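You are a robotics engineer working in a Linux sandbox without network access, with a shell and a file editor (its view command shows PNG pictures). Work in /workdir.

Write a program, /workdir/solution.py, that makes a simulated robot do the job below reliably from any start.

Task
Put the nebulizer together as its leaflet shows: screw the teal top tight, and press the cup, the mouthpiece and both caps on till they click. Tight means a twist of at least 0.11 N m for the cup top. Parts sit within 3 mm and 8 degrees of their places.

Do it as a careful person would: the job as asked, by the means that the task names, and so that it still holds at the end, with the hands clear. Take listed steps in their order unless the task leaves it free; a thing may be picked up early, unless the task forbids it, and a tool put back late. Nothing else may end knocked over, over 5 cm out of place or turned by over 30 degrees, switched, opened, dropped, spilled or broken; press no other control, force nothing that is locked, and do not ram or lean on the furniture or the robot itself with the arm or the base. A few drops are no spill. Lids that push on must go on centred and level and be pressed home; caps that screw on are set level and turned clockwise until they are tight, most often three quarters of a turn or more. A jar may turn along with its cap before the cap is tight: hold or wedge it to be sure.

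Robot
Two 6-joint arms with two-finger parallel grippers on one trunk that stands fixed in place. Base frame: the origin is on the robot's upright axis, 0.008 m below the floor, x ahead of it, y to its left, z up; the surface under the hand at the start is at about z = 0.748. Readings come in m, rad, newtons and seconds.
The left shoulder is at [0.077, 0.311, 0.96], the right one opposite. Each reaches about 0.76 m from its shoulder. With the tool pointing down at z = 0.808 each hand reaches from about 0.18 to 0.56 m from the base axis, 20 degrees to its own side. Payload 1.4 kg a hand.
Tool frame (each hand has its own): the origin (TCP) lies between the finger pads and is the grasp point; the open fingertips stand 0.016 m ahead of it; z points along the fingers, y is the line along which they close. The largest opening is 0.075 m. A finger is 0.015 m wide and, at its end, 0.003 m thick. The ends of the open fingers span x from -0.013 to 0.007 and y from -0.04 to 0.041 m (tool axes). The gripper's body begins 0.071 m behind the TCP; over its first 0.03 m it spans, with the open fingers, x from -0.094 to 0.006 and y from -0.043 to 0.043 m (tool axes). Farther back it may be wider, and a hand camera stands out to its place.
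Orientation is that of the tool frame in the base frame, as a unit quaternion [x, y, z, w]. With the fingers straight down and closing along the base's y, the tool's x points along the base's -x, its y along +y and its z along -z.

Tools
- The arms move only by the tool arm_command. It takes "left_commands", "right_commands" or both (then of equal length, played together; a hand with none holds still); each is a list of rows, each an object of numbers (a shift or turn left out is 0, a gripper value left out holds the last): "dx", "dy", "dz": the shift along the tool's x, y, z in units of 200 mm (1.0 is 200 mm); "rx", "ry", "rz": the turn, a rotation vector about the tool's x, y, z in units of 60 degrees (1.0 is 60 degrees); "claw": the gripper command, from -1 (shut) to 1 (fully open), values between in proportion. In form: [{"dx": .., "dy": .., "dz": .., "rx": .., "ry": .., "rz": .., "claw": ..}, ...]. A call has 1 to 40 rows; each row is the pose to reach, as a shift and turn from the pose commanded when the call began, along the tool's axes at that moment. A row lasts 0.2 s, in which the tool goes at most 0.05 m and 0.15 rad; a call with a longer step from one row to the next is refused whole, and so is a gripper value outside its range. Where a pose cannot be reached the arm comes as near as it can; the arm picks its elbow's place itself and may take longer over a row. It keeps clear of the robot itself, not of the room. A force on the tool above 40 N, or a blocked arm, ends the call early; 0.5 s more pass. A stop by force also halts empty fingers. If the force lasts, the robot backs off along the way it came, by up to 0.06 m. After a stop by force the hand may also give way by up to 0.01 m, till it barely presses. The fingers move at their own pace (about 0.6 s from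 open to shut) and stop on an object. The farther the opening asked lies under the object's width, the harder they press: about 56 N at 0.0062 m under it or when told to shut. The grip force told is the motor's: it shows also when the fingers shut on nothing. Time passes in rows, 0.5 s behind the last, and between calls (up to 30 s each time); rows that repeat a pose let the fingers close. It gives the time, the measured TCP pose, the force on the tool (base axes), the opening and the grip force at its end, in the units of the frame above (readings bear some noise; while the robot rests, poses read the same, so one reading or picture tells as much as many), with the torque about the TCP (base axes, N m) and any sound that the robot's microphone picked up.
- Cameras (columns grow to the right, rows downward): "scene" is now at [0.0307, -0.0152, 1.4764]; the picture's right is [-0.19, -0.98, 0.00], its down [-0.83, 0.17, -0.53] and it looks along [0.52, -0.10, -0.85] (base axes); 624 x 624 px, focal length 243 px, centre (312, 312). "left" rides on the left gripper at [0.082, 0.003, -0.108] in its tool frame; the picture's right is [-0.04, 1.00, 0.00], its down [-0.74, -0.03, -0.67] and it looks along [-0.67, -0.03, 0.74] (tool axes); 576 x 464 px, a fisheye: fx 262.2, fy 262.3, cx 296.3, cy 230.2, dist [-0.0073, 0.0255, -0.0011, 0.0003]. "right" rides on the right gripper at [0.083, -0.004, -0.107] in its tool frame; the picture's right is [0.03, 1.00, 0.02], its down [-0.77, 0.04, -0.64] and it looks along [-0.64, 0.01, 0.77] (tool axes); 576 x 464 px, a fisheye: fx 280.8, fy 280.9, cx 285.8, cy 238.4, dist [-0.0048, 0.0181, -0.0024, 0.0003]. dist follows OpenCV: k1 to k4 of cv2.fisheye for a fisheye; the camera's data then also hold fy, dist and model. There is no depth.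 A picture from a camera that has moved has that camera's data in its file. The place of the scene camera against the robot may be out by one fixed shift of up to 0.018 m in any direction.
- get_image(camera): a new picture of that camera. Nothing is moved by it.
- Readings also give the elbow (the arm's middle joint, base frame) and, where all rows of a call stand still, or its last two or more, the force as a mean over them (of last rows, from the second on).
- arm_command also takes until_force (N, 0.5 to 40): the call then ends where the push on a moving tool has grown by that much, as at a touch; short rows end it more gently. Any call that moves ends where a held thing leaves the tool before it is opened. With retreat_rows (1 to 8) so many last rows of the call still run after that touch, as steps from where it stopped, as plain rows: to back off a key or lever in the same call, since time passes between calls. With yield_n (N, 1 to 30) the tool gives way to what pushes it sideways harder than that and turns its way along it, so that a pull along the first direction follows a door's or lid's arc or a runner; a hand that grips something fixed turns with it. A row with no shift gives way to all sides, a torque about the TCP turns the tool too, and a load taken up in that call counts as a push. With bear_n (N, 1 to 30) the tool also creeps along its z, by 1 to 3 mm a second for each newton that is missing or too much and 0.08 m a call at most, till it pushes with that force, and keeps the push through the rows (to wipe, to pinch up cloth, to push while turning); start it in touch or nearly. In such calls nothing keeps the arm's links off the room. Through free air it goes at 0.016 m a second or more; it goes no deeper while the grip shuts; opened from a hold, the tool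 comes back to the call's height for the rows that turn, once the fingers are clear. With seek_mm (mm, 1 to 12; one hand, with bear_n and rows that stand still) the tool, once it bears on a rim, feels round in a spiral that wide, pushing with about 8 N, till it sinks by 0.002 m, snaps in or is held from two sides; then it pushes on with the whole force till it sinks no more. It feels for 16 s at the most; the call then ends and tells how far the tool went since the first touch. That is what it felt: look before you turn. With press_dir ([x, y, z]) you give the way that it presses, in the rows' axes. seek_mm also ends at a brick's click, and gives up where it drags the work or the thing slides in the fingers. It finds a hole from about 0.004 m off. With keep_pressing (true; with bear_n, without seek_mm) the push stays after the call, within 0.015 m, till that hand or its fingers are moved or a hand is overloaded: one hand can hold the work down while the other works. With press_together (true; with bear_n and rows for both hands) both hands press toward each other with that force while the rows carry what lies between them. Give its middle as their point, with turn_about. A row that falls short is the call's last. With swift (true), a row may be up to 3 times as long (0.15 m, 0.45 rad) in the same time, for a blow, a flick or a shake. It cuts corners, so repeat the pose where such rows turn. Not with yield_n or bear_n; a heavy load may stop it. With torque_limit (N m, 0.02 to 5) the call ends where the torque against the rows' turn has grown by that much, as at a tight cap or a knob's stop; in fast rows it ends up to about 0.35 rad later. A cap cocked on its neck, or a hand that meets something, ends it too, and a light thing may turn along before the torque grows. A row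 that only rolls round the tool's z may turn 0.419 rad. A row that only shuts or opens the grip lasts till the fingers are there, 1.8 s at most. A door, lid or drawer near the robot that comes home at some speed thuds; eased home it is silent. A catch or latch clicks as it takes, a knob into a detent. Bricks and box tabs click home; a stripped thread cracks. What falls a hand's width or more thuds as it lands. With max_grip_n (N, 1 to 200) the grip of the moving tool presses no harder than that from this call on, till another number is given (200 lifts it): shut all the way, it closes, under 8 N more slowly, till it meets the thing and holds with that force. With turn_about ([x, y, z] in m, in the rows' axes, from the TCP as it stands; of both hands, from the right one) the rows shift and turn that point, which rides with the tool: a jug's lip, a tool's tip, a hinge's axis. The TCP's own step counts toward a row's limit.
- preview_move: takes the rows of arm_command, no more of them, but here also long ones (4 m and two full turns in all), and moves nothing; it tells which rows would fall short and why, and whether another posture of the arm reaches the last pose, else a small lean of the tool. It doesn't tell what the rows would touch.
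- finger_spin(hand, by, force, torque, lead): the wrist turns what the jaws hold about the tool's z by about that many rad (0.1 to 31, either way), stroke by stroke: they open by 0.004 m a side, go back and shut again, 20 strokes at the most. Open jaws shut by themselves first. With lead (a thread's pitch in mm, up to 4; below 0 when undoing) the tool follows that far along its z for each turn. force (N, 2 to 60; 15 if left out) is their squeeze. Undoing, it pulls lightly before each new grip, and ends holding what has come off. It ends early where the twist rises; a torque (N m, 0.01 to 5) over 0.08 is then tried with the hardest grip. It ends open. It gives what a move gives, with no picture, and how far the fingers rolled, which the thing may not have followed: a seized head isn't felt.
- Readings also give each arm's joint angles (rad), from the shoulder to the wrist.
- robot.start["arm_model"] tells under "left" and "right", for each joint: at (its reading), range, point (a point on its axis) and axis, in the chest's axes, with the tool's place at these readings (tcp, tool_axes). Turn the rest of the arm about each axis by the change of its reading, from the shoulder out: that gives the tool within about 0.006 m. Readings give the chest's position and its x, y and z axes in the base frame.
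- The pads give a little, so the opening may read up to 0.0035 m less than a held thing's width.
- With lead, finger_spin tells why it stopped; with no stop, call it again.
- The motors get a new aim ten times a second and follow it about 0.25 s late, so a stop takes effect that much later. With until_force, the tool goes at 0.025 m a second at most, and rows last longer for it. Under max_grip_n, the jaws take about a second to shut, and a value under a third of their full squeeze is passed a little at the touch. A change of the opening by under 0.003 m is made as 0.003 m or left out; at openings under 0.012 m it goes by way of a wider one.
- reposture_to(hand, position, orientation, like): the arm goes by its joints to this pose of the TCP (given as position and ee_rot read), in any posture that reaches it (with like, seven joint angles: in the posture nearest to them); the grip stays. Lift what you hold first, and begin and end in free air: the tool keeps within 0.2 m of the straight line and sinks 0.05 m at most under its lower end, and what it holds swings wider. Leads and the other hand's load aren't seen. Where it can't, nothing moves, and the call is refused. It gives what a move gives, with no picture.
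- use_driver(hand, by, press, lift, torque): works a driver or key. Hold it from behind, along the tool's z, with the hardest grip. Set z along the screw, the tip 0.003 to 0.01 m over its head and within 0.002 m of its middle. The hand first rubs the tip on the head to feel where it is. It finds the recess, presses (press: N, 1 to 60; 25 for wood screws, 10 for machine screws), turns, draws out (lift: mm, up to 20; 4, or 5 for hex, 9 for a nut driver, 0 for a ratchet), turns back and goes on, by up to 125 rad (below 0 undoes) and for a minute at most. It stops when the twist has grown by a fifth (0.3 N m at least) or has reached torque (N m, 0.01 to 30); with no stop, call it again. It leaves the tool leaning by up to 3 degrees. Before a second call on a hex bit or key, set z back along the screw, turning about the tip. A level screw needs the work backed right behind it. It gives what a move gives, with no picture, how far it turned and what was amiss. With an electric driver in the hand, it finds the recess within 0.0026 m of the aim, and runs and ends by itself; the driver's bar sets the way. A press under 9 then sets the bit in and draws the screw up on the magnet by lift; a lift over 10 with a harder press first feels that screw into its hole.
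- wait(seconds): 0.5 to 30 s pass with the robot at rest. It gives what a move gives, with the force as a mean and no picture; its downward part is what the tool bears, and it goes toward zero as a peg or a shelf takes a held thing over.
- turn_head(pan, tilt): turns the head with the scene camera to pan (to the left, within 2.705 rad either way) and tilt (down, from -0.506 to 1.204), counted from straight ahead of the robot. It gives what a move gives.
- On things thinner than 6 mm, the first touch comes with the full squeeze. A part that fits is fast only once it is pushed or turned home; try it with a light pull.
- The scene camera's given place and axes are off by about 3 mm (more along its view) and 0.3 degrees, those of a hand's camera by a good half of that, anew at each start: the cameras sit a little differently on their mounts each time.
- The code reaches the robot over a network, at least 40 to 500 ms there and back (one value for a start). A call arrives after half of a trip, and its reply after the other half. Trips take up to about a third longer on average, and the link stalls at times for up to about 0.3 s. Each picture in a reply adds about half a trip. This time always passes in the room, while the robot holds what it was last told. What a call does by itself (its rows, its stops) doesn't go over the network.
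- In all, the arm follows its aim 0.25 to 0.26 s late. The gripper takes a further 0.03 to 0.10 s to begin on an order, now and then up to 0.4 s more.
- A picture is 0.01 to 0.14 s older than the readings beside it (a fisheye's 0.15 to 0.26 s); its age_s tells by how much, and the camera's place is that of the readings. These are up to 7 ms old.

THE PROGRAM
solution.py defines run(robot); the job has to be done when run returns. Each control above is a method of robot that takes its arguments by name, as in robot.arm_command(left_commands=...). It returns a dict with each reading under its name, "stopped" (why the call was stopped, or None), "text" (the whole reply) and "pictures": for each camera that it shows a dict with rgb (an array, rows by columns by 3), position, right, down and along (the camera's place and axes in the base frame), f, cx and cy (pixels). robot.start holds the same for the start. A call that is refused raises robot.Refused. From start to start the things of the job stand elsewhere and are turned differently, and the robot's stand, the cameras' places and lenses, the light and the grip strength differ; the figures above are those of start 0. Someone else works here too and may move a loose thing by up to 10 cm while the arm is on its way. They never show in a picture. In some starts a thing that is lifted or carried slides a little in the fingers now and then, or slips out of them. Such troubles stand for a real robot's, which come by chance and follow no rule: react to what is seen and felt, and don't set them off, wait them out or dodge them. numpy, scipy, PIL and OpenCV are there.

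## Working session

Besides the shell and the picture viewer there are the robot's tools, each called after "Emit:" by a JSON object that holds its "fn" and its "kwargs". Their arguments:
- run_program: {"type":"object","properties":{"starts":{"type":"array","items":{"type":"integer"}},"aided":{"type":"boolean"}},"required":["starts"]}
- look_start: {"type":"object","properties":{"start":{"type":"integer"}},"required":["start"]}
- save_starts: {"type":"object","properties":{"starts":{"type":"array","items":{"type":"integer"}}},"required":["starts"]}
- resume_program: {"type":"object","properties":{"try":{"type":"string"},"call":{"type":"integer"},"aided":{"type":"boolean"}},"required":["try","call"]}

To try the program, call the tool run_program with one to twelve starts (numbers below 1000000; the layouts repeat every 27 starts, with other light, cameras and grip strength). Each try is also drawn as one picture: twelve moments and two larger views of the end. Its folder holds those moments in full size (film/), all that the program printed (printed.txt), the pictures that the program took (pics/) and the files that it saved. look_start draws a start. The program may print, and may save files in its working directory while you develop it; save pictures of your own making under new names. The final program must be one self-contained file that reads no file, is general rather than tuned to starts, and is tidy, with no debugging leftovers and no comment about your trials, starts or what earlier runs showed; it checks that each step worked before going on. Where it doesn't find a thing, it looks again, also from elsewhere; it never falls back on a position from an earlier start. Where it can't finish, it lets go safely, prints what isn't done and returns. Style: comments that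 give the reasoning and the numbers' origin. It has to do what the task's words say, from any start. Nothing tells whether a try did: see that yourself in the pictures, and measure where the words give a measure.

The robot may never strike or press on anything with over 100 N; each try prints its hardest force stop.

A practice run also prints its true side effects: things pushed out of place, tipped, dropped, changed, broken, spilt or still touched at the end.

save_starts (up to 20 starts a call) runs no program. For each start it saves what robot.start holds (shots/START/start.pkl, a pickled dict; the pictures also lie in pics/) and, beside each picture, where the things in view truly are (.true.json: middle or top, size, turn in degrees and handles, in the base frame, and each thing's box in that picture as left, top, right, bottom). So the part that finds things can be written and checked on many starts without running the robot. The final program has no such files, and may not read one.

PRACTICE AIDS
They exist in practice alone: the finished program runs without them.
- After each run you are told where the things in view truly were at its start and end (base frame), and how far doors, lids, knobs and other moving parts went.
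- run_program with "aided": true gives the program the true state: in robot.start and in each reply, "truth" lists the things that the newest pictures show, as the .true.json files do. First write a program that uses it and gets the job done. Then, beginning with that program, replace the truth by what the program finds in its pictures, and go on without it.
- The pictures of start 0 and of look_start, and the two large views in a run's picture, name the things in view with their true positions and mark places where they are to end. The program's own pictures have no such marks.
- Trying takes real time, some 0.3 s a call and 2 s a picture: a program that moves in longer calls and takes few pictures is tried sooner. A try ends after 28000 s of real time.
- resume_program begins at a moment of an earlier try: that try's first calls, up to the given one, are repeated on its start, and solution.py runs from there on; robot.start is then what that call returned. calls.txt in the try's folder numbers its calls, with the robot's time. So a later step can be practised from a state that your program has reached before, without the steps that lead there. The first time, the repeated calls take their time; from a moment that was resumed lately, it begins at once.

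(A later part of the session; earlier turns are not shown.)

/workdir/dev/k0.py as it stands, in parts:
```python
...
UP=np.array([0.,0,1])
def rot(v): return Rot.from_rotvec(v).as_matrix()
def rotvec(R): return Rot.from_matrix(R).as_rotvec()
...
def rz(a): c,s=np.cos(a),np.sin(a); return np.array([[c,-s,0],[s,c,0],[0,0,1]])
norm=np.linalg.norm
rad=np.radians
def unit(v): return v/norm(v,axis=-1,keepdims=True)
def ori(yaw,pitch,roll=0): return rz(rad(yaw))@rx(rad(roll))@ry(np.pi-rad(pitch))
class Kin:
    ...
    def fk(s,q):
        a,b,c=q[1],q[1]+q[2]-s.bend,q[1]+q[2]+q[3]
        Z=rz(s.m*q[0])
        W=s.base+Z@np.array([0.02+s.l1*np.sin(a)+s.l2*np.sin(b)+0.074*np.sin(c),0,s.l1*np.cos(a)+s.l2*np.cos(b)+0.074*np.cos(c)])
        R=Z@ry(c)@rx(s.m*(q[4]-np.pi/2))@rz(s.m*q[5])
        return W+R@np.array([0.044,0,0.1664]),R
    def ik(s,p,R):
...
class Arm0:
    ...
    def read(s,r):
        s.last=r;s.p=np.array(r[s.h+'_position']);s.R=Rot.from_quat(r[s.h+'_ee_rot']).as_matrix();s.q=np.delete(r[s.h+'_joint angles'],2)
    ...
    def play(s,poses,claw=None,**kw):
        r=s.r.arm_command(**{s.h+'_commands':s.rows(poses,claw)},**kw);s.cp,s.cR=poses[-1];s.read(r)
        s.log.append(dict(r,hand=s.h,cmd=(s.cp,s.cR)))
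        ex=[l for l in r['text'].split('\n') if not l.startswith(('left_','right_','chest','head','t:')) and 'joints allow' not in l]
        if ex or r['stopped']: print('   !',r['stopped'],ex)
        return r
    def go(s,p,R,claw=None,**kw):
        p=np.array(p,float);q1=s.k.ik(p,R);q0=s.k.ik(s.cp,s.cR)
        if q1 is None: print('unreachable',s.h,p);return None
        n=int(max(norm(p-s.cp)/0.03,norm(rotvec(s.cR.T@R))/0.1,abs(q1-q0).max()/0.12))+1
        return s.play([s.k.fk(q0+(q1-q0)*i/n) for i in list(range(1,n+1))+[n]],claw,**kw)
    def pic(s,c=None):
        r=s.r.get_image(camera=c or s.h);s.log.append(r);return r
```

View /tmp/a.png

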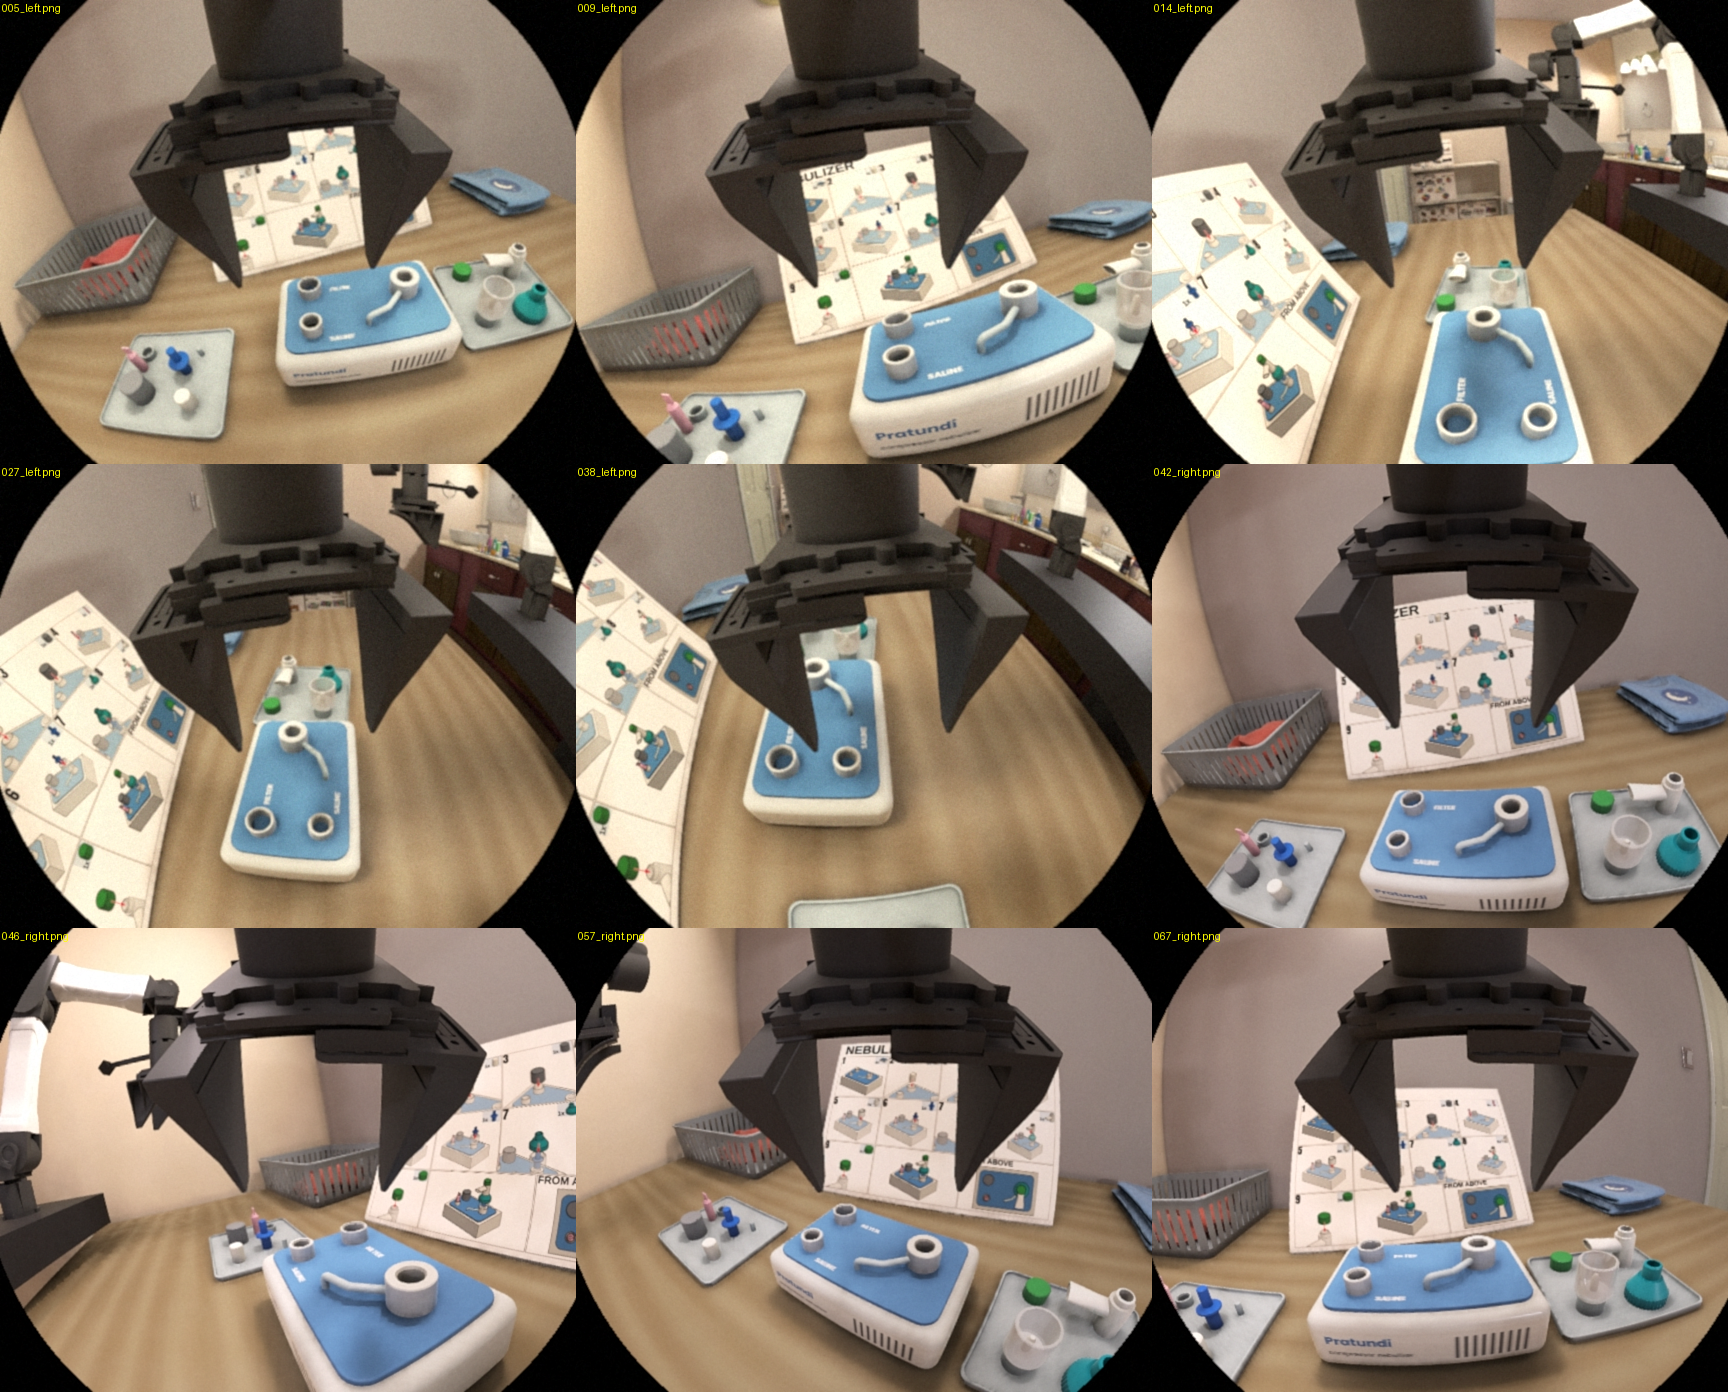

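```bash
cd /workdir/dev; cat > v0.py <<'EOF'
from k0 import *
import copy
np.set_printoptions(precision=2,suppress=True,linewidth=220)
class Cam:
    def __init__(s,p,name=None):
        s.name=name;s.rgb=p['rgb'];s.p=np.array(p['position'],float);R=np.array([p['right'],p['down'],p['along']]).T
        s.R=Rot.from_matrix(R).as_matrix();s.f=np.array([p['f'],p.get('fy',p['f'])]);s.c=np.array([p['cx'],p['cy']]);s.k=p.get('dist') if p.get('model')=='fisheye' else None
    def moved(s,d):
        c=copy.copy(s);c.p=s.p+d[:3];c.R=rot(d[3:6])@s.R;return c
    def proj(s,X):
        Y=(X-s.p)@s.R
        if s.k is None: return Y[...,:2]/np.maximum(Y[...,2:],1e-3)*s.f+s.c
        r=np.hypot(Y[...,0],Y[...,1])+1e-12;t=np.arctan2(r,Y[...,2]);u=t*t;k=s.k
        return Y[...,:2]*(t*(1+u*(k[0]+u*(k[1]+u*(k[2]+u*k[3]))))/r)[...,None]*s.f+s.c
    def ray(s,uv):
        x=(np.asarray(uv,float)-s.c)/s.f
        if s.k is None: return unit(np.concatenate([x,np.ones_like(x[...,:1])],-1))@s.R.T
        d=norm(x,axis=-1,keepdims=True)+1e-12;t=d.copy();k=s.k
        for i in range(8): u=t*t;t=d/(1+u*(k[0]+u*(k[1]+u*(k[2]+u*k[3]))))
        return np.concatenate([x/d*np.sin(t),np.cos(t)],-1)@s.R.T
def samp(img,uv):
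    uv=np.asarray(uv,np.float32);sh=uv.shape[:-1];u=uv.reshape(-1,sh[-1],2)
    return cv2.remap(img,u[...,0],u[...,1],cv2.INTER_LINEAR).reshape(sh+img.shape[2:])
def load(run):
    import glob
    log=pickle.load(open(glob.glob(f'/workdir/runs/{run}/log.pkl')[0],'rb'));V=[]
    for r in log[1:]:
        for n,p in r['pictures'].items():
            c=Cam(p,n);c.r=r;V.append(c)
    T={}
    for r in log[::-1]: T.update({t['name']:t for t in r.get('truth',[])})
    return log,V,T
def blue(rgb):
    f=rgb.astype(np.float32)+8;return np.clip((np.log(f[...,2]/f[...,0])-0.2)/0.25,0,1)
def gripmask(V):
    m=np.max([cv2.GaussianBlur(v.rgb,(0,0),1).max(2) for v in V],0)<105
    m=cv2.morphologyEx(m.astype(np.uint8),cv2.MORPH_CLOSE,np.ones((9,9)))
    return cv2.dilate(m,np.ones((11,11))).astype(np.float32)
def rrect(a,b,r,n=30):
    P=[];N=[]
    for i,(sx,sy) in enumerate([(1,1),(-1,1),(-1,-1),(1,-1)]):
        t=np.linspace(0,np.pi/2,7)+i*np.pi/2;d=np.c_[np.cos(t),np.sin(t)];P.append(d*r+[sx*(a-r),sy*(b-r)]);N.append(d)
        nx=[(-1,1),(-1,-1),(1,-1),(1,1)][i];e=d[-1]*r+[nx[0]*(a-r),nx[1]*(b-r)]
        P.append(np.linspace(P[-1][-1],e,n)[1:-1]);N.append(np.tile(d[-1],(n-2,1)))
    return np.vstack(P),np.vstack(N)
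def show(ims,cols,out='/tmp/a.png'):
    h=max(i.shape[0] for i in ims);w=max(i.shape[1] for i in ims);o=np.zeros((h*((len(ims)+cols-1)//cols),w*cols,3),np.uint8)
    for k,i in enumerate(ims): o[k//cols*h:k//cols*h+i.shape[0],k%cols*w:k%cols*w+i.shape[1]]=i
    cv2.imwrite(out,o[...,::-1])
EOF
cat > cal1.py <<'EOF'
from v0 import *
from scipy.optimize import least_squares
import sys
# shape: a,b,r,zp, 3x(x,y,R,h)
sh0=np.array([85,55,15,63,-55,28,13,14,-55,-28,11,14,50,8,16,18])*1e-3
def model(sh,eye):
    P,N=rrect(*sh[:3],n=16);X=[np.c_[P,np.full(len(P),sh[3])]];T=[np.c_[-N[:,1],N[:,0],0*P[:,0]]];g=[np.zeros(len(P))]
    X[0][:,2]-=(np.einsum('ij,ij->i',N,eye[:2]-P)>0)*THICK
    for i in range(3):
        x,y,R,h=sh[4+4*i:8+4*i];e=eye-[x,y,0];az=np.arctan2(e[1],e[0]);w=np.arccos(min(1,R/np.hypot(*e[:2])))
        for t,z in((np.linspace(w,2*np.pi-w,12)+az,sh[3]+h),(np.linspace(-w,w,12)+az,sh[3])):
            X.append(np.c_[x+R*np.cos(t),y+R*np.sin(t),z+0*t]);T.append(np.c_[-np.sin(t),np.cos(t),0*t]);g.append(np.ones(12))
        for sg in(1,-1):
            t=az+sg*w;z=sh[3]+h*np.linspace(.15,.85,4);X.append(np.c_[x+R*np.cos(t)+0*z,y+R*np.sin(t)+0*z,z]);T.append(np.tile([0,0,sg],(4,1)));g.append(np.ones(4))
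    return np.vstack(X),np.vstack(T),np.concatenate(g)
THICK=0.002
items=[]
for run in sys.argv[1:]:
    log,V,T=load(run);c=T['nebulizer compressor'];o=np.r_[c['centre'][:2],c['foot_top_z'][0]];Rc=rz(rad(c['yaw']));s=c['size'][0]/0.19
    M={h:gripmask([v for v in V if v.name==h]) for h in('left','right')}
    for v in V:
        if v.name=='scene': continue
        B=blue(v.rgb);m=M[v.name]
        P,N=rrect(*sh0[:3],n=10);W=lambda P,z=sh0[3]:np.c_[P,np.full(len(P),z)]*s@Rc.T+o
        gx=np.stack(np.meshgrid(np.linspace(-.07,.07,8),np.linspace(-.04,.04,5)),-1).reshape(-1,2)
        Xi=W(np.vstack([P-N*0.004,gx]));Xo=W(P+N*0.005);F=(cv2.GaussianBlur(B,(0,0),1.5)-0.5)*(1-m);best=[]
        for a in np.arange(-8,8.1,.5):
          for b in np.arange(-8,8.1,.5):
            for g in (-4,-2,0,2,4):
                d=np.r_[0,0,0,v.R@rad([a,b,g])];w=v.moved(d);best.append((samp(F,w.proj(Xi)).sum()-samp(F,w.proj(Xo)).sum(),d))
        d=max(best,key=lambda x:x[0])[1]
        f=v.rgb.astype(np.float32)
        items.append(dict(v=v,d=d,o=o,Rc=Rc,s=s,m=m,F=cv2.GaussianBlur(f[...,2]-f[...,0],(0,0),0.8),run=run))
def uv(it,d,sh):
    w=it['v'].moved(d);X,T,g=model(sh,(it['v'].p+it['d'][:3]-it['o'])@it['Rc']/it['s']);X=X*it['s']@it['Rc'].T+it['o'];return w.proj(X),w.proj(X+T@it['Rc'].T*1e-4),g
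sh=sh0.copy()
for L in(9,7,6,5,4,3,3,2,2,2):
    H=np.zeros((len(sh),)*2);G=np.zeros(len(sh));tot=[]
    for it in items:
        u,u2,g=uv(it,it['d'],sh);t=unit(u2-u);n=np.c_[-t[:,1],t[:,0]]*np.where(g>0,1,-1)[:,None]
        k=np.arange(-L,L+.01,.25);pts=u[:,None]+k[:,None]*n[:,None];e=samp(it['F'],pts+n[:,None]*.7)-samp(it['F'],pts-n[:,None]*.7)
        e2=np.maximum(e-0.6*e.max(1,keepdims=True),0);r=(e2*k).sum(1)/(e2.sum(1)+1e-9)
        ok=(e.max(1)>12)&(samp(1-it['m'],pts).min(1)>.9);w=ok/(1+(r/(L/4))**2)**2
        J=np.array([((uv(it,it['d']+1e-5*x[:6],sh+1e-5*x[6:])[0]-u)*n).sum(1)/1e-5 for x in np.eye(6+len(sh))]).T
        A=J.T@(J*w[:,None]);b=J.T@(w*r);pr=1/np.r_[[0.01]*3,[0.1]*3]**2;A[:6,:6]+=np.diag(pr);b[:6]-=pr*it['d']
        Ai=np.linalg.inv(A[:6,:6]);it['sol']=(Ai@b[:6],Ai@A[:6,6:]);H+=A[6:,6:]-A[6:,:6]@it['sol'][1];G+=b[6:]-A[6:,:6]@it['sol'][0];it['res']=np.median(abs(r[ok])) if ok.any() else 9;it['n']=ok.sum();it['H']=A[:6,:6]
    pr=np.full(len(sh),1/0.003**2);pr[[0,3]]=1e12
    ds=np.linalg.solve(H+np.diag(pr),G-pr*(sh-sh0));sh+=ds
    for it in items: it['d']=it['d']+it['sol'][0]-it['sol'][1]@ds
print(sh*1e3)
ims=[]
for it in items:
    v=it['v'];h=v.name;p=np.array(v.r[h+'_position']);R=Rot.from_quat(v.r[h+'_ee_rot']).as_matrix();d=it['d']
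    dt=d[:3]+rot(d[3:])@(p-v.p)+v.p-p;q=np.delete(v.r[h+'_joint angles'],2);Z=rz(q[0]*(1 if h=='right' else -1))
    print(it['run'][-3:],h[0],it['n'],round(it['res'],2),'tcp(arm)',Z.T@dt*1e3,'rot(arm)',np.degrees(Z.T@d[3:]),'rot(tool)',np.degrees(R.T@d[3:]),q)
    im=v.rgb.copy()
    for x,y in uv(it,d,sh)[0]: cv2.circle(im,(int(x+.5),int(y+.5)),0,(255,0,0))
    ims.append(im[::-1,::-1])
show(ims[::10][:9],3)
pickle.dump([(it['run'],it['v'].name,it['v'].r[it['v'].name+'_joint angles'],it['v'].p,it['v'].R,it['d'],it['H'],it['res']) for it in items],open('/tmp/cal.pkl','wb'))
EOF
time python3 cal1.py 005_start2 005_start24 005_start13 | awk 'NR==1 || NR%2==0'
```

```text
[ 85.    54.28  14.63  63.   -56.92  26.85  13.05  13.76 -57.09 -27.73  11.04  14.35  48.79   8.54  16.1   20.55]Traceback (most recent call last):
  File "/workdir/dev/cal1.py", line 53, in <module>
    v=it['v'];h=v.name;p=np.array(v.r[h+'_position']);R=Rot.from_quat(v.r[h+'_ee_rot']).as_matrix();d=it['d']
                                  ~~~^^^^^^^^^^^^^^^
KeyError: 'left_position'

real	0m34.250s
user	0m34.224s
sys	0m0.192s
```

```bash
cd /workdir/dev; python3 - <<'EOF'
import re
s=open('v0.py').read()
s=s.replace("    for r in log[1:]:\n","    last=log[0]\n    for r in log[1:]:\n        if 'left_position' in r: last=r\n").replace("c.r=r;","c.r=last;c.truth={t['name']:t for t in r.get('truth',[])};")
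open('v0.py','w').write(s)
import pickle
log=pickle.load(open('/workdir/runs/005_start2/log.pkl','rb'))
print([ (r.keys(),r['text']) for r in log[1:] if r['pictures']][0])
EOF
time python3 cal1.py 005_start2 005_start24 005_start13 | awk 'NR==1 || NR%2==0'
```

```text
(dict_keys(['stopped', 'text', 'taken', 'truth', 'pictures']), 'taken')
[ 85.    54.28  14.63  63.   -56.92  26.85  13.05  13.76 -57.09 -27.73  11.04  14.35  48.79   8.54  16.1   20.55]
rt2 l 169 0.14 tcp(arm) [-1.27  7.43  2.9 ] rot(arm) [ 1.03  3.53 -3.69] rot(tool) [-1.62  1.95  4.55] [0.48 0.55 1.32 1.01 1.81 0.68]
rt2 l 150 0.25 tcp(arm) [-1.47  8.99 -0.11] rot(arm) [ 1.63  4.76 -2.95] rot(tool) [-1.18  2.07  5.32] [0.55 0.45 1.73 0.39 2.11 0.61]
rt2 l 146 0.24 tcp(arm) [ 1.67  0.7  -0.19] rot(arm) [ 1.4   0.42 -3.45] rot(tool) [1.37 1.5  3.15] [ 0.31  0.97  0.65  1.2   1.11 -0.87]
rt2 l 173 0.12 tcp(arm) [-2.35  4.9   0.75] rot(arm) [ 1.06  3.27 -3.98] rot(tool) [-2.48  0.73  4.59] [0.55 0.83 0.76 1.39 1.74 1.13]
rt2 l 159 0.2 tcp(arm) [ 3.75  2.85 -1.69] rot(arm) [ 1.44  1.46 -3.88] rot(tool) [0.82 2.43 3.56] [ 0.27  0.73  1.17  0.9   1.29 -0.34]
rt2 l 161 0.2 tcp(arm) [-1.27  7.98  0.24] rot(arm) [ 1.53  4.6  -3.13] rot(tool) [-1.71  1.94  5.16] [0.51 0.55 1.51 0.65 2.03 0.7 ]
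rt2 l 172 0.13 tcp(arm) [-2.68  8.12  2.66] rot(arm) [ 0.53  3.88 -3.53] rot(tool) [-2.    0.87  4.8 ] [0.6  0.83 0.84 1.37 1.97 1.09]
rt2 r 169 0.1 tcp(arm) [-2.64  5.    6.  ] rot(arm) [ 1.46 -0.11 -2.55] rot(tool) [0.07 0.37 2.92] [0.68 0.95 0.58 1.13 1.73 0.47]
rt2 r 136 0.21 tcp(arm) [-5.85  2.64  5.8 ] rot(arm) [ 0.93  1.13 -2.06] rot(tool) [ 0.4  -0.11  2.49] [ 0.52  0.85  1.09  0.66  0.98 -0.55]
rt2 r 131 0.17 tcp(arm) [-6.3   4.19  6.7 ] rot(arm) [ 1.49  0.88 -1.87] rot(tool) [ 0.12 -0.07  2.55] [ 0.6   0.54  1.62  0.28  1.17 -0.46]
rt2 r 163 0.11 tcp(arm) [-2.53  6.6   5.39] rot(arm) [ 1.41 -0.39 -2.29] rot(tool) [-0.18 -0.21  2.71] [0.66 0.78 1.01 0.87 1.63 0.03]
rt2 r 141 0.21 tcp(arm) [-2.7   4.43  6.1 ] rot(arm) [ 1.87 -0.15 -2.03] rot(tool) [-0.18  0.06  2.76] [0.75 0.67 1.4  0.39 1.64 0.15]
rt2 r 149 0.15 tcp(arm) [0.61 5.14 5.3 ] rot(arm) [ 1.52 -1.45 -1.99] rot(tool) [-0.17  0.27  2.88] [0.83 0.68 1.31 0.62 2.13 0.7 ]
rt2 r 153 0.13 tcp(arm) [0.13 4.56 5.35] rot(arm) [ 1.15 -0.87 -2.73] rot(tool) [-0.22  0.06  3.08] [0.72 0.97 0.77 1.08 1.84 0.57]
t24 l 172 0.14 tcp(arm) [ 1.15 -2.39 11.68] rot(arm) [-0.04 -0.96  1.55] rot(tool) [ 0.09 -0.68 -1.69] [0.59 0.82 0.85 1.2  1.81 0.69]
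t24 l 163 0.15 tcp(arm) [ 0.69 -1.88 10.69] rot(arm) [-0.64 -1.53  1.08] rot(tool) [ 0.75 -0.39 -1.79] [0.65 1.06 0.56 1.19 2.04 0.77]
t24 l 159 0.17 tcp(arm) [-1.36 -1.79 10.24] rot(arm) [-0.07 -1.39  1.25] rot(tool) [ 0.11 -0.86 -1.66] [0.61 0.75 1.18 0.77 2.03 0.7 ]
t24 l 164 0.14 tcp(arm) [-0.43 -3.11  9.18] rot(arm) [-0.28 -0.99  1.05] rot(tool) [-0.23 -0.87 -1.17] [ 0.62  0.94  0.83  1.04  1.66 -0.17]
t24 l 145 0.17 tcp(arm) [-4.3   1.51 11.77] rot(arm) [-0.96 -0.86  0.97] rot(tool) [ 0.11 -0.9  -1.34] [0.52 0.45 1.72 0.16 1.54 0.16]
t24 l 166 0.14 tcp(arm) [ 0.14 -4.97 12.07] rot(arm) [-0.74 -1.37  0.93] rot(tool) [ 0.73 -0.38 -1.61] [0.76 0.85 0.79 1.06 1.99 0.75]
t24 l 173 0.16 tcp(arm) [-0.34 -0.43 11.14] rot(arm) [-0.12 -0.98  1.42] rot(tool) [ 0.01 -0.85 -1.5 ] [0.52 0.65 1.14 0.96 1.74 0.56]
t24 r 37 0.13 tcp(arm) [-0.83  1.19 -1.92] rot(arm) [5.74 4.15 2.27] rot(tool) [-6.52 -1.58  3.2 ] [ 0.41  1.02  0.8   0.81  0.92 -0.66]
t24 r 167 0.13 tcp(arm) [-5.24 -6.96  1.85] rot(arm) [ 0.9   2.5  -3.45] rot(tool) [2.01 3.06 2.36] [0.61 0.5  1.38 0.73 1.92 0.3 ]
t24 r 128 0.17 tcp(arm) [-5.12 -6.69 -3.21] rot(arm) [ 0.88  5.42 -3.19] rot(tool) [-0.57  3.9   4.98] [ 0.45  0.46  1.73  0.27  1.15 -0.5 ]
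t24 r 159 0.13 tcp(arm) [-6.22 -4.94  0.62] rot(arm) [ 0.64  3.36 -3.5 ] rot(tool) [1.14 3.52 3.2 ] [0.53 0.67 1.18 0.8  1.62 0.01]
t24 r 138 0.23 tcp(arm) [-5.67 -5.75  0.08] rot(arm) [-0.82  5.64 -3.65] rot(tool) [-0.73  4.56  4.95] [ 0.43  0.76  1.23  0.74  1.18 -0.66]
t24 r 169 0.13 tcp(arm) [-7.17 -5.98  3.1 ] rot(arm) [-0.06  3.89 -3.66] rot(tool) [1.07 3.66 3.74] [ 0.56  0.94  0.67  1.19  1.49 -0.05]
t24 r 137 0.19 tcp(arm) [-6.93 -7.05 -0.69] rot(arm) [ 0.54  4.92 -3.51] rot(tool) [0.55 4.22 4.33] [ 0.56  0.71  1.33  0.56  1.34 -0.18]
t13 l 169 0.12 tcp(arm) [-1.89 -1.05  6.83] rot(arm) [-0.28  0.64 -0.32] rot(tool) [-0.08  0.66  0.38] [0.58 0.53 1.33 1.02 1.81 0.69]
t13 l 147 0.21 tcp(arm) [-3.38 -0.2   4.02] rot(arm) [-0.05  0.62 -0.41] rot(tool) [-0.01  0.45  0.6 ] [0.65 0.43 1.72 0.43 2.12 0.63]
t13 l 141 0.2 tcp(arm) [-0.68  2.5   4.09] rot(arm) [-0.39 -0.07 -0.59] rot(tool) [ 0.45 -0.35  0.43] [ 0.39  0.94  0.69  1.2   1.11 -0.88]
t13 l 169 0.12 tcp(arm) [-0.62 -1.5   5.86] rot(arm) [-0.32  0.42 -0.48] rot(tool) [-0.14  0.5   0.49] [0.64 0.87 0.66 1.46 1.74 1.13]
t13 l 162 0.21 tcp(arm) [-1.13  2.38  4.17] rot(arm) [-0.36  0.15 -0.75] rot(tool) [0.66 0.09 0.52] [ 0.36  0.68  1.21  0.9   1.29 -0.34]
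t13 l 156 0.18 tcp(arm) [-2.22  0.36  4.48] rot(arm) [-0.24  0.98 -0.32] rot(tool) [-0.24  0.83  0.61] [0.61 0.51 1.53 0.66 2.04 0.71]
t13 l 170 0.12 tcp(arm) [-0.89 -0.26  4.88] rot(arm) [-0.38  0.41 -0.18] rot(tool) [-0.1   0.5   0.29] [0.7  0.85 0.77 1.43 1.98 1.1 ]
t13 r 95 0.08 tcp(arm) [-2.16 -7.36  2.77] rot(arm) [-1.22  2.12 -0.76] rot(tool) [1.72 1.75 0.74] [0.6  1.   0.66 1.41 1.54 0.23]
t13 r 167 0.15 tcp(arm) [-2.9  -8.79 -0.14] rot(arm) [-1.06  2.5  -1.16] rot(tool) [2.04 1.97 0.83] [0.69 0.95 0.78 1.07 1.53 0.29]
t13 r 169 0.15 tcp(arm) [-0.58 -8.83  2.26] rot(arm) [-0.46  3.11 -0.99] rot(tool) [-1.45  2.6   1.42] [ 0.68  0.7   0.99  1.15  1.37 -0.76]
t13 r 131 0.26 tcp(arm) [ 0.88 -4.54 -2.97] rot(arm) [-0.9   3.05 -1.03] rot(tool) [-0.31  2.48  2.23] [ 0.5   0.9   0.98  0.74  0.92 -0.66]
t13 r 167 0.11 tcp(arm) [-3.1  -7.59  0.91] rot(arm) [-0.63  2.22 -0.99] rot(tool) [ 1.71  1.82 -0.27] [0.73 0.42 1.45 0.74 1.93 0.33]
t13 r 141 0.2 tcp(arm) [-0.89 -5.44 -2.28] rot(arm) [-0.68  2.83 -0.99] rot(tool) [-0.11  2.71  1.44] [ 0.56  0.38  1.8   0.27  1.16 -0.48]
t13 r 163 0.11 tcp(arm) [-2.51 -5.65 -0.1 ] rot(arm) [-0.76  2.33 -0.95] rot(tool) [1.18 2.32 0.35] [0.63 0.57 1.3  0.77 1.63 0.02]
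real	0m35.907s
user	0m35.799s
sys	0m0.276s
```

View /tmp/a.png

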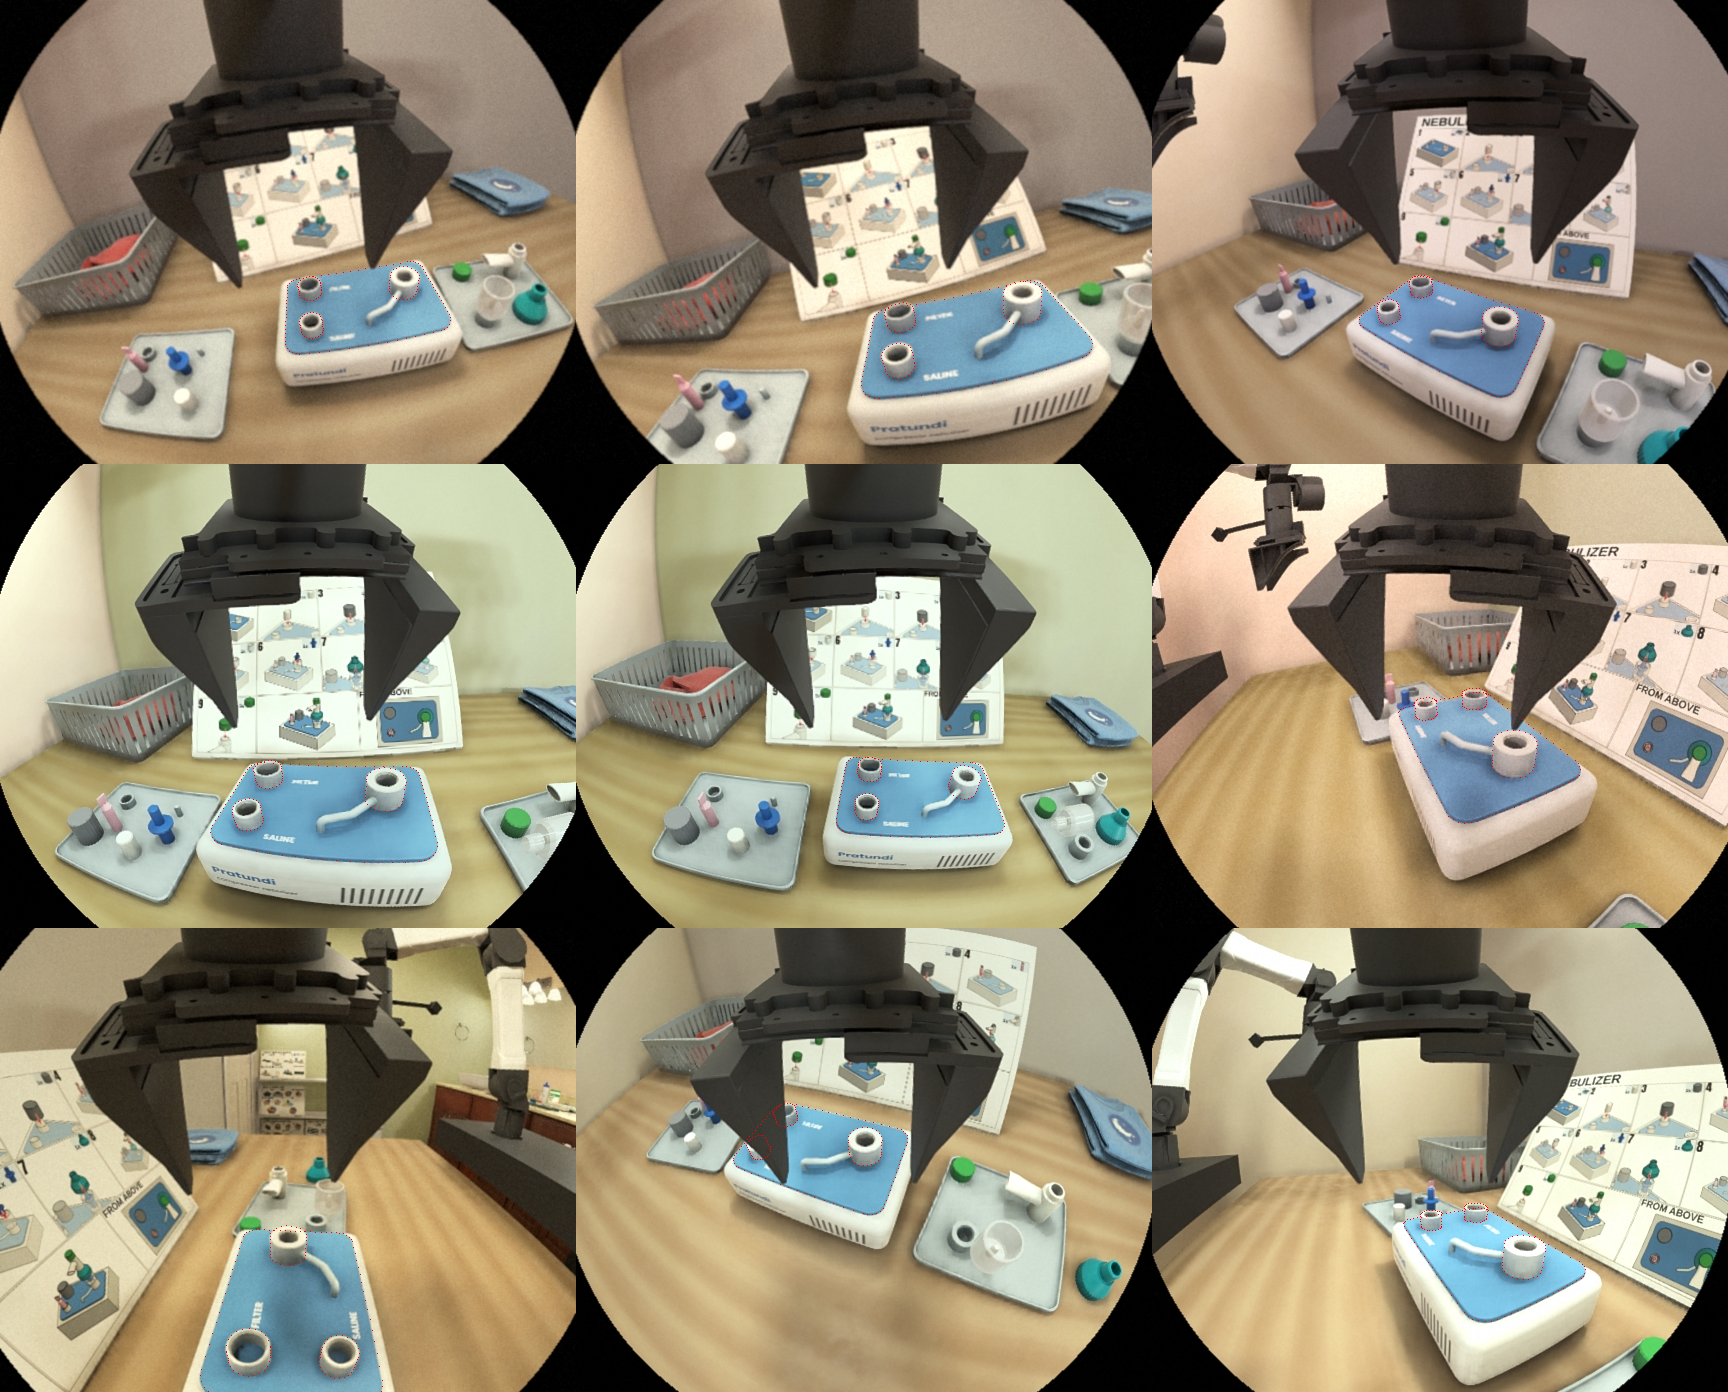

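```bash
cd /workdir/dev; cat > cal2.py <<'EOF'
from v0 import *
from scipy.optimize import least_squares
D=pickle.load(open('/tmp/cal.pkl','rb'))
def grav(k,q):
    def U(q):
        p,R=k.fk(q);a,b=q[1],q[1]+q[2]-k.bend
        return 9.81*(1.0*(p+R@[-0.04,0,-0.14])[2]+0.4*(k.l1*np.cos(a)+k.l2*np.cos(b))+1.0*(k.l1*np.cos(a)+.5*k.l2*np.cos(b))+1.4*.5*k.l1*np.cos(a))
    return np.array([-(U(q+1e-5*e)-U(q))/1e-5 for e in np.eye(6)])
for name,sel in (('offs+cam',list(range(6))+list(range(12,18))),('offs+base+cam',list(range(18))),('offs+base+cam+grav',list(range(24))),('offs+base+cam+gain',list(range(18))+list(range(24,30))),('all',list(range(30)))):
  print(name)
  for key in sorted({d[:2] for d in D}):
    k=Kin(key[1]);E=[]
    for d in D:
        if d[:2]!=key: continue
        q=np.delete(d[2],2);p,R=k.fk(q)
        if np.sqrt(np.diag(np.linalg.inv(d[6])))[:3].max()>0.004: continue
        E.append((q,R.T@(d[3]-p),R.T@d[4],d[3]+d[5][:3],rot(d[5][3:])@d[4],grav(k,q)))
    sig=np.r_[[.03]*6,[.003]*3,[.01]*3,[.002]*3,[.003]*3,[.005]*3,[.03]*3,[.02]*6]
    def res(y,raw=False):
        x=np.zeros(30);x[sel]=y;x=x*sig;o=[]
        for q,cp,cR,tp,tR,g in E:
            p,R=k.fk(q+x[:6]+x[18:24]*g+x[24:]*(q-[.5,.7,1.2,.8,1.57,0]));B=rot(x[9:12]);p=B@(p-k.base)+k.base+x[6:9];R=B@R
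            o.append(np.r_[(p+R@(cp+x[12:15])-tp)*1e3,np.degrees(rotvec(R@rot(x[15:18])@cR@tR.T))])
        o=np.array(o)
        return o if raw else np.r_[(o/np.r_[[.4]*3,[.1]*3]).ravel(),y]
    r=least_squares(res,np.zeros(len(sel)),loss='soft_l1');x=np.zeros(30);x[sel]=r.x;x*=sig
    print(key[0][-3:],key[1][0],len(E),'rms',np.sqrt((res(r.x,True)**2).mean(0)),'off',np.degrees(x[:6]),*(('base',x[6:9]*1e3,np.degrees(x[9:12]),'cam',x[12:15]*1e3,np.degrees(x[15:18]),'\n      g',x[18:24]*1e3,x[24:]*100) if name=='all' else ()))
EOF
python3 cal2.py
```

```text
offs+cam
t13 l 14 rms [0.64 1.5  1.02 0.13 0.19 0.15] off [-0.35  0.42 -0.98  0.84 -0.8  -0.68]
t13 r 14 rms [1.93 1.7  0.92 0.14 0.21 0.1 ] off [-0.23  1.48 -2.08  3.17  1.31  0.42]
rt2 l 14 rms [0.73 2.57 1.07 0.26 0.22 0.18] off [-0.3   2.27 -3.08  3.11  0.08 -4.36]
rt2 r 14 rms [0.43 0.64 1.12 0.11 0.13 0.12] off [ 0.02 -1.07  0.68 -0.01 -0.25  2.79]
t24 l 14 rms [0.69 1.05 1.26 0.19 0.18 0.17] off [ 0.03 -1.02  1.02 -1.01 -0.12  1.26]
t24 r 14 rms [4.14 2.21 3.8  1.69 0.24 1.32] off [-0.22  1.75 -2.37  4.28  1.53  3.32]
offs+base+cam
t13 l 14 rms [0.63 1.01 0.91 0.14 0.17 0.15] off [-0.2   1.2  -0.07 -0.48 -0.74 -0.57]
t13 r 14 rms [0.84 0.89 0.6  0.1  0.17 0.09] off [-0.12 -0.71  0.42  1.76  1.22  0.53]
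rt2 l 14 rms [0.85 1.52 1.07 0.22 0.21 0.18] off [ 0.1   1.4  -0.72  2.04 -0.11 -3.94]
rt2 r 14 rms [0.41 0.52 0.59 0.1  0.12 0.1 ] off [-0.37 -0.38 -0.21 -0.37 -0.59  2.6 ]
t24 l 14 rms [0.69 1.04 0.96 0.16 0.18 0.19] off [ 0.22 -1.09  0.95 -1.76  0.18  1.3 ]
t24 r 14 rms [3.31 1.3  3.78 1.69 0.22 1.32] off [0.35 0.44 0.34 2.78 1.31 3.88]
offs+base+cam+grav
t13 l 14 rms [0.62 0.96 0.89 0.14 0.12 0.15] off [-0.3   0.16 -0.88 -0.27 -0.75 -0.65]
t13 r 14 rms [0.83 0.79 0.51 0.07 0.19 0.1 ] off [-0.08 -0.93  0.62  1.86  1.05  0.58]
rt2 l 14 rms [0.66 1.43 1.11 0.25 0.13 0.18] off [ 0.16  0.06 -0.72  2.42 -0.14 -3.81]
rt2 r 14 rms [0.32 0.49 0.51 0.09 0.11 0.1 ] off [-0.43 -1.54  0.44 -0.36 -0.64  2.55]
t24 l 14 rms [0.71 1.06 0.9  0.15 0.16 0.17] off [ 0.28 -1.68 -0.06 -1.75  0.22  1.33]
t24 r 14 rms [3.36 1.27 3.67 1.7  0.24 1.31] off [ 0.38 -1.42  0.31  3.36  1.34  3.9 ]
offs+base+cam+gain
t13 l 14 rms [0.48 0.94 0.65 0.14 0.13 0.14] off [ 0.01  0.76 -1.08  0.97 -0.79 -0.36]
t13 r 14 rms [0.82 0.77 0.5  0.07 0.17 0.09] off [ 0.09  0.32 -0.43  2.82  0.96  0.63]
rt2 l 14 rms [0.65 1.32 0.86 0.23 0.15 0.16] off [ 0.4   1.44 -2.11  3.66 -0.2  -3.57]
rt2 r 14 rms [0.33 0.46 0.49 0.1  0.14 0.11] off [-0.31 -0.3  -0.61  0.38 -0.59  2.56]
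t24 l 14 rms [0.72 0.94 0.79 0.14 0.18 0.12] off [ 0.26 -1.18  0.69 -1.44  0.1   1.34]
t24 r 14 rms [3.21 1.16 3.51 1.7  0.24 1.3 ] off [ 0.41 -0.37 -0.71  4.38  1.24  3.96]
all
t13 l 14 rms [0.44 0.91 0.59 0.13 0.11 0.14] off [-0.11 -0.15 -0.46  0.01 -0.74 -0.48] base [-0.76  2.81  8.26] [-0.13 -0.27  0.01] cam [ 1.63 -0.64  0.65] [-0.27 -0.08  0.02] 
      g [ 0.    2.5  -2.32 30.92 19.47  4.19] [0.48 1.37 2.28 1.38 0.37 0.33]
t13 r 14 rms [0.82 0.77 0.5  0.06 0.16 0.08] off [ 0.09 -0.43 -0.    2.33  0.94  0.65] base [6.94 2.35 6.6 ] [-0.36 -0.01  0.01] cam [ 0.16 -1.84  1.32] [-0.13 -0.49  0.03] 
      g [-0.    1.52 -1.31 16.78 14.89 -2.22] [-1.93 -0.02  0.66  0.45 -1.03  0.21]
rt2 l 14 rms [0.45 1.27 0.93 0.23 0.11 0.15] off [ 0.29 -0.16 -1.33  2.43 -0.11 -3.7 ] base [6.32 3.48 4.9 ] [ 0.01 -0.58 -0.03] cam [-2.63 -0.61  3.18] [-0.21  0.06  0.02] 
      g [ 0.    3.54 -2.76 48.28  3.78  3.58] [ 0.18  1.02  2.67  2.15 -0.16  0.29]
rt2 r 14 rms [0.29 0.46 0.45 0.09 0.12 0.11] off [-0.3  -1.45  0.09 -0.21 -0.62  2.57] base [-5.62  0.21  2.61] [-0.4   0.   -0.03] cam [-0.68  2.39 -1.31] [ 0.06 -0.01 -0.01] 
      g [ 0.    2.2  -2.39 21.51  2.29  3.85] [-0.91 -0.26  0.41  0.3  -0.82  0.13]
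t24 l 14 rms [0.71 0.93 0.79 0.14 0.18 0.12] off [ 0.26 -2.29 -0.08 -1.45  0.05  1.36] base [-3.24  4.56 11.02] [ 0.49  1.11 -0.03] cam [-1.78 -0.71 -1.8 ] [-0.34 -0.16 -0.  ] 
      g [0.   2.04 2.68 0.14 4.18 0.4 ] [1.3  0.81 2.19 1.55 0.52 0.77]
t24 r 14 rms [3.18 1.15 3.48 1.69 0.25 1.3 ] off [ 0.42 -1.18 -0.76  4.82  1.23  3.97] base [13.94 -0.45  3.91] [-0.32  0.17  0.05] cam [ 3.49 -1.76 -0.12] [-0.01  0.11  0.04] 
      g [  0.     1.4    0.21 -16.33  -0.88   3.7 ] [-0.23  1.87  1.42 -0.82  0.12 -0.03]
```

```bash
cd /workdir/dev; cat > e2.py <<'EOF'
def run(robot):
    np.set_printoptions(precision=4,suppress=True,linewidth=200)
    log=[robot.start]
    try: body(robot,log)
    finally: pickle.dump(log,open('log.pkl','wb')); print(' '*2500)
def body(robot,log):
    A={h:Arm0(robot,h,log) for h in('left','right')};L,R_=A['left'],A['right']
    T={t['name']:t for t in robot.start['truth']}
    c=np.array(T['nebulizer compressor']['centre']);z0=T['nebulizer compressor']['foot_top_z'][0]
    for h,a in A.items(): a.go([0.3,-0.4*a.k.m,0.98],ori(0,0))
    # gripper seen from the side
    R_.go([0.36,-0.06,0.86],ori(0,0))
    L.go([0.38,0.03,0.97],ori(-90,45));L.pic()
    R_.go([0.36,-0.06,0.86],ori(0,0),claw=-1);L.pic();R_.pic()
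    L.go([0.32,0.03,0.99],ori(-90,45));L.pic()
    L.go([0.36,0.01,0.90],ori(-90,45));L.pic()
    L.go([0.36,0.10,0.99],ori(-90,45));L.pic()
    R_.go([0.36,-0.08,0.86],ori(90,0),claw=0);L.pic();R_.pic()
    R_.go([0.36,-0.08,0.86],ori(-90,0),claw=1);L.pic();R_.pic();R_.pic('scene')
    for h,a in A.items(): a.go([0.3,-0.4*a.k.m,0.98],ori(0,0))
    for h,names in(('left',('air filter','filter cap','saline vial','mist baffle')),('right',('medicine cup','cup top','mouthpiece','valve cap'))):
        a=A[h]
        for n in names:
            p=np.array(T[n]['centre'])
            for yaw in (-20*a.k.m,45*a.k.m):
                R=ori(yaw,25);d=rz(rad(yaw))@[0.03,0,0]
                if a.go([p[0]+d[0],p[1]+d[1],z0+0.1],R): a.pic()
        a.go([0.3,-0.4*a.k.m,0.98],ori(0,0))
    a=R_;R=ori(30,35);p=c+[-0.01,0.01,0];p[2]=z0+0.12
    a.go(p+[0,0,.05],R,claw=-1);a.go(p,R)
    for d in [0.02,0.03,0.04,0.05,0.06,0.07,0.08,0.08,0.06,0.04,0]:
        r=a.go(p-[0,0,d],R)
        print(d,a.p-p,np.degrees(rotvec(a.R@R.T)),a.k.ik(a.cp,a.cR)-a.q,r['right_contact_force'],r.get('right_mean force'),r['right_torque'],r['t'])
        if r['stopped']: break
    for b in(5,15,25):
        r=a.play([(a.cp,a.cR)]*15,bear_n=b,press_dir=(a.cR.T@-UP).tolist(),keep_pressing=True)
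        print(b,a.p-p,np.degrees(rotvec(a.R@R.T)),r['right_contact_force'],r.get('right_mean force'),r['right_torque'],r['t']);a.pic()
    for i in range(3):
        r=a.play([(a.cp+UP*0.02,a.cR)]*2)
        print(a.p-p,np.degrees(rotvec(a.R@R.T)),r['right_contact_force'],r.get('right_mean force'),r['right_torque'],r['t'])
EOF
cat k0.py e2.py > ../solution.py
```

```text
(no output)
```

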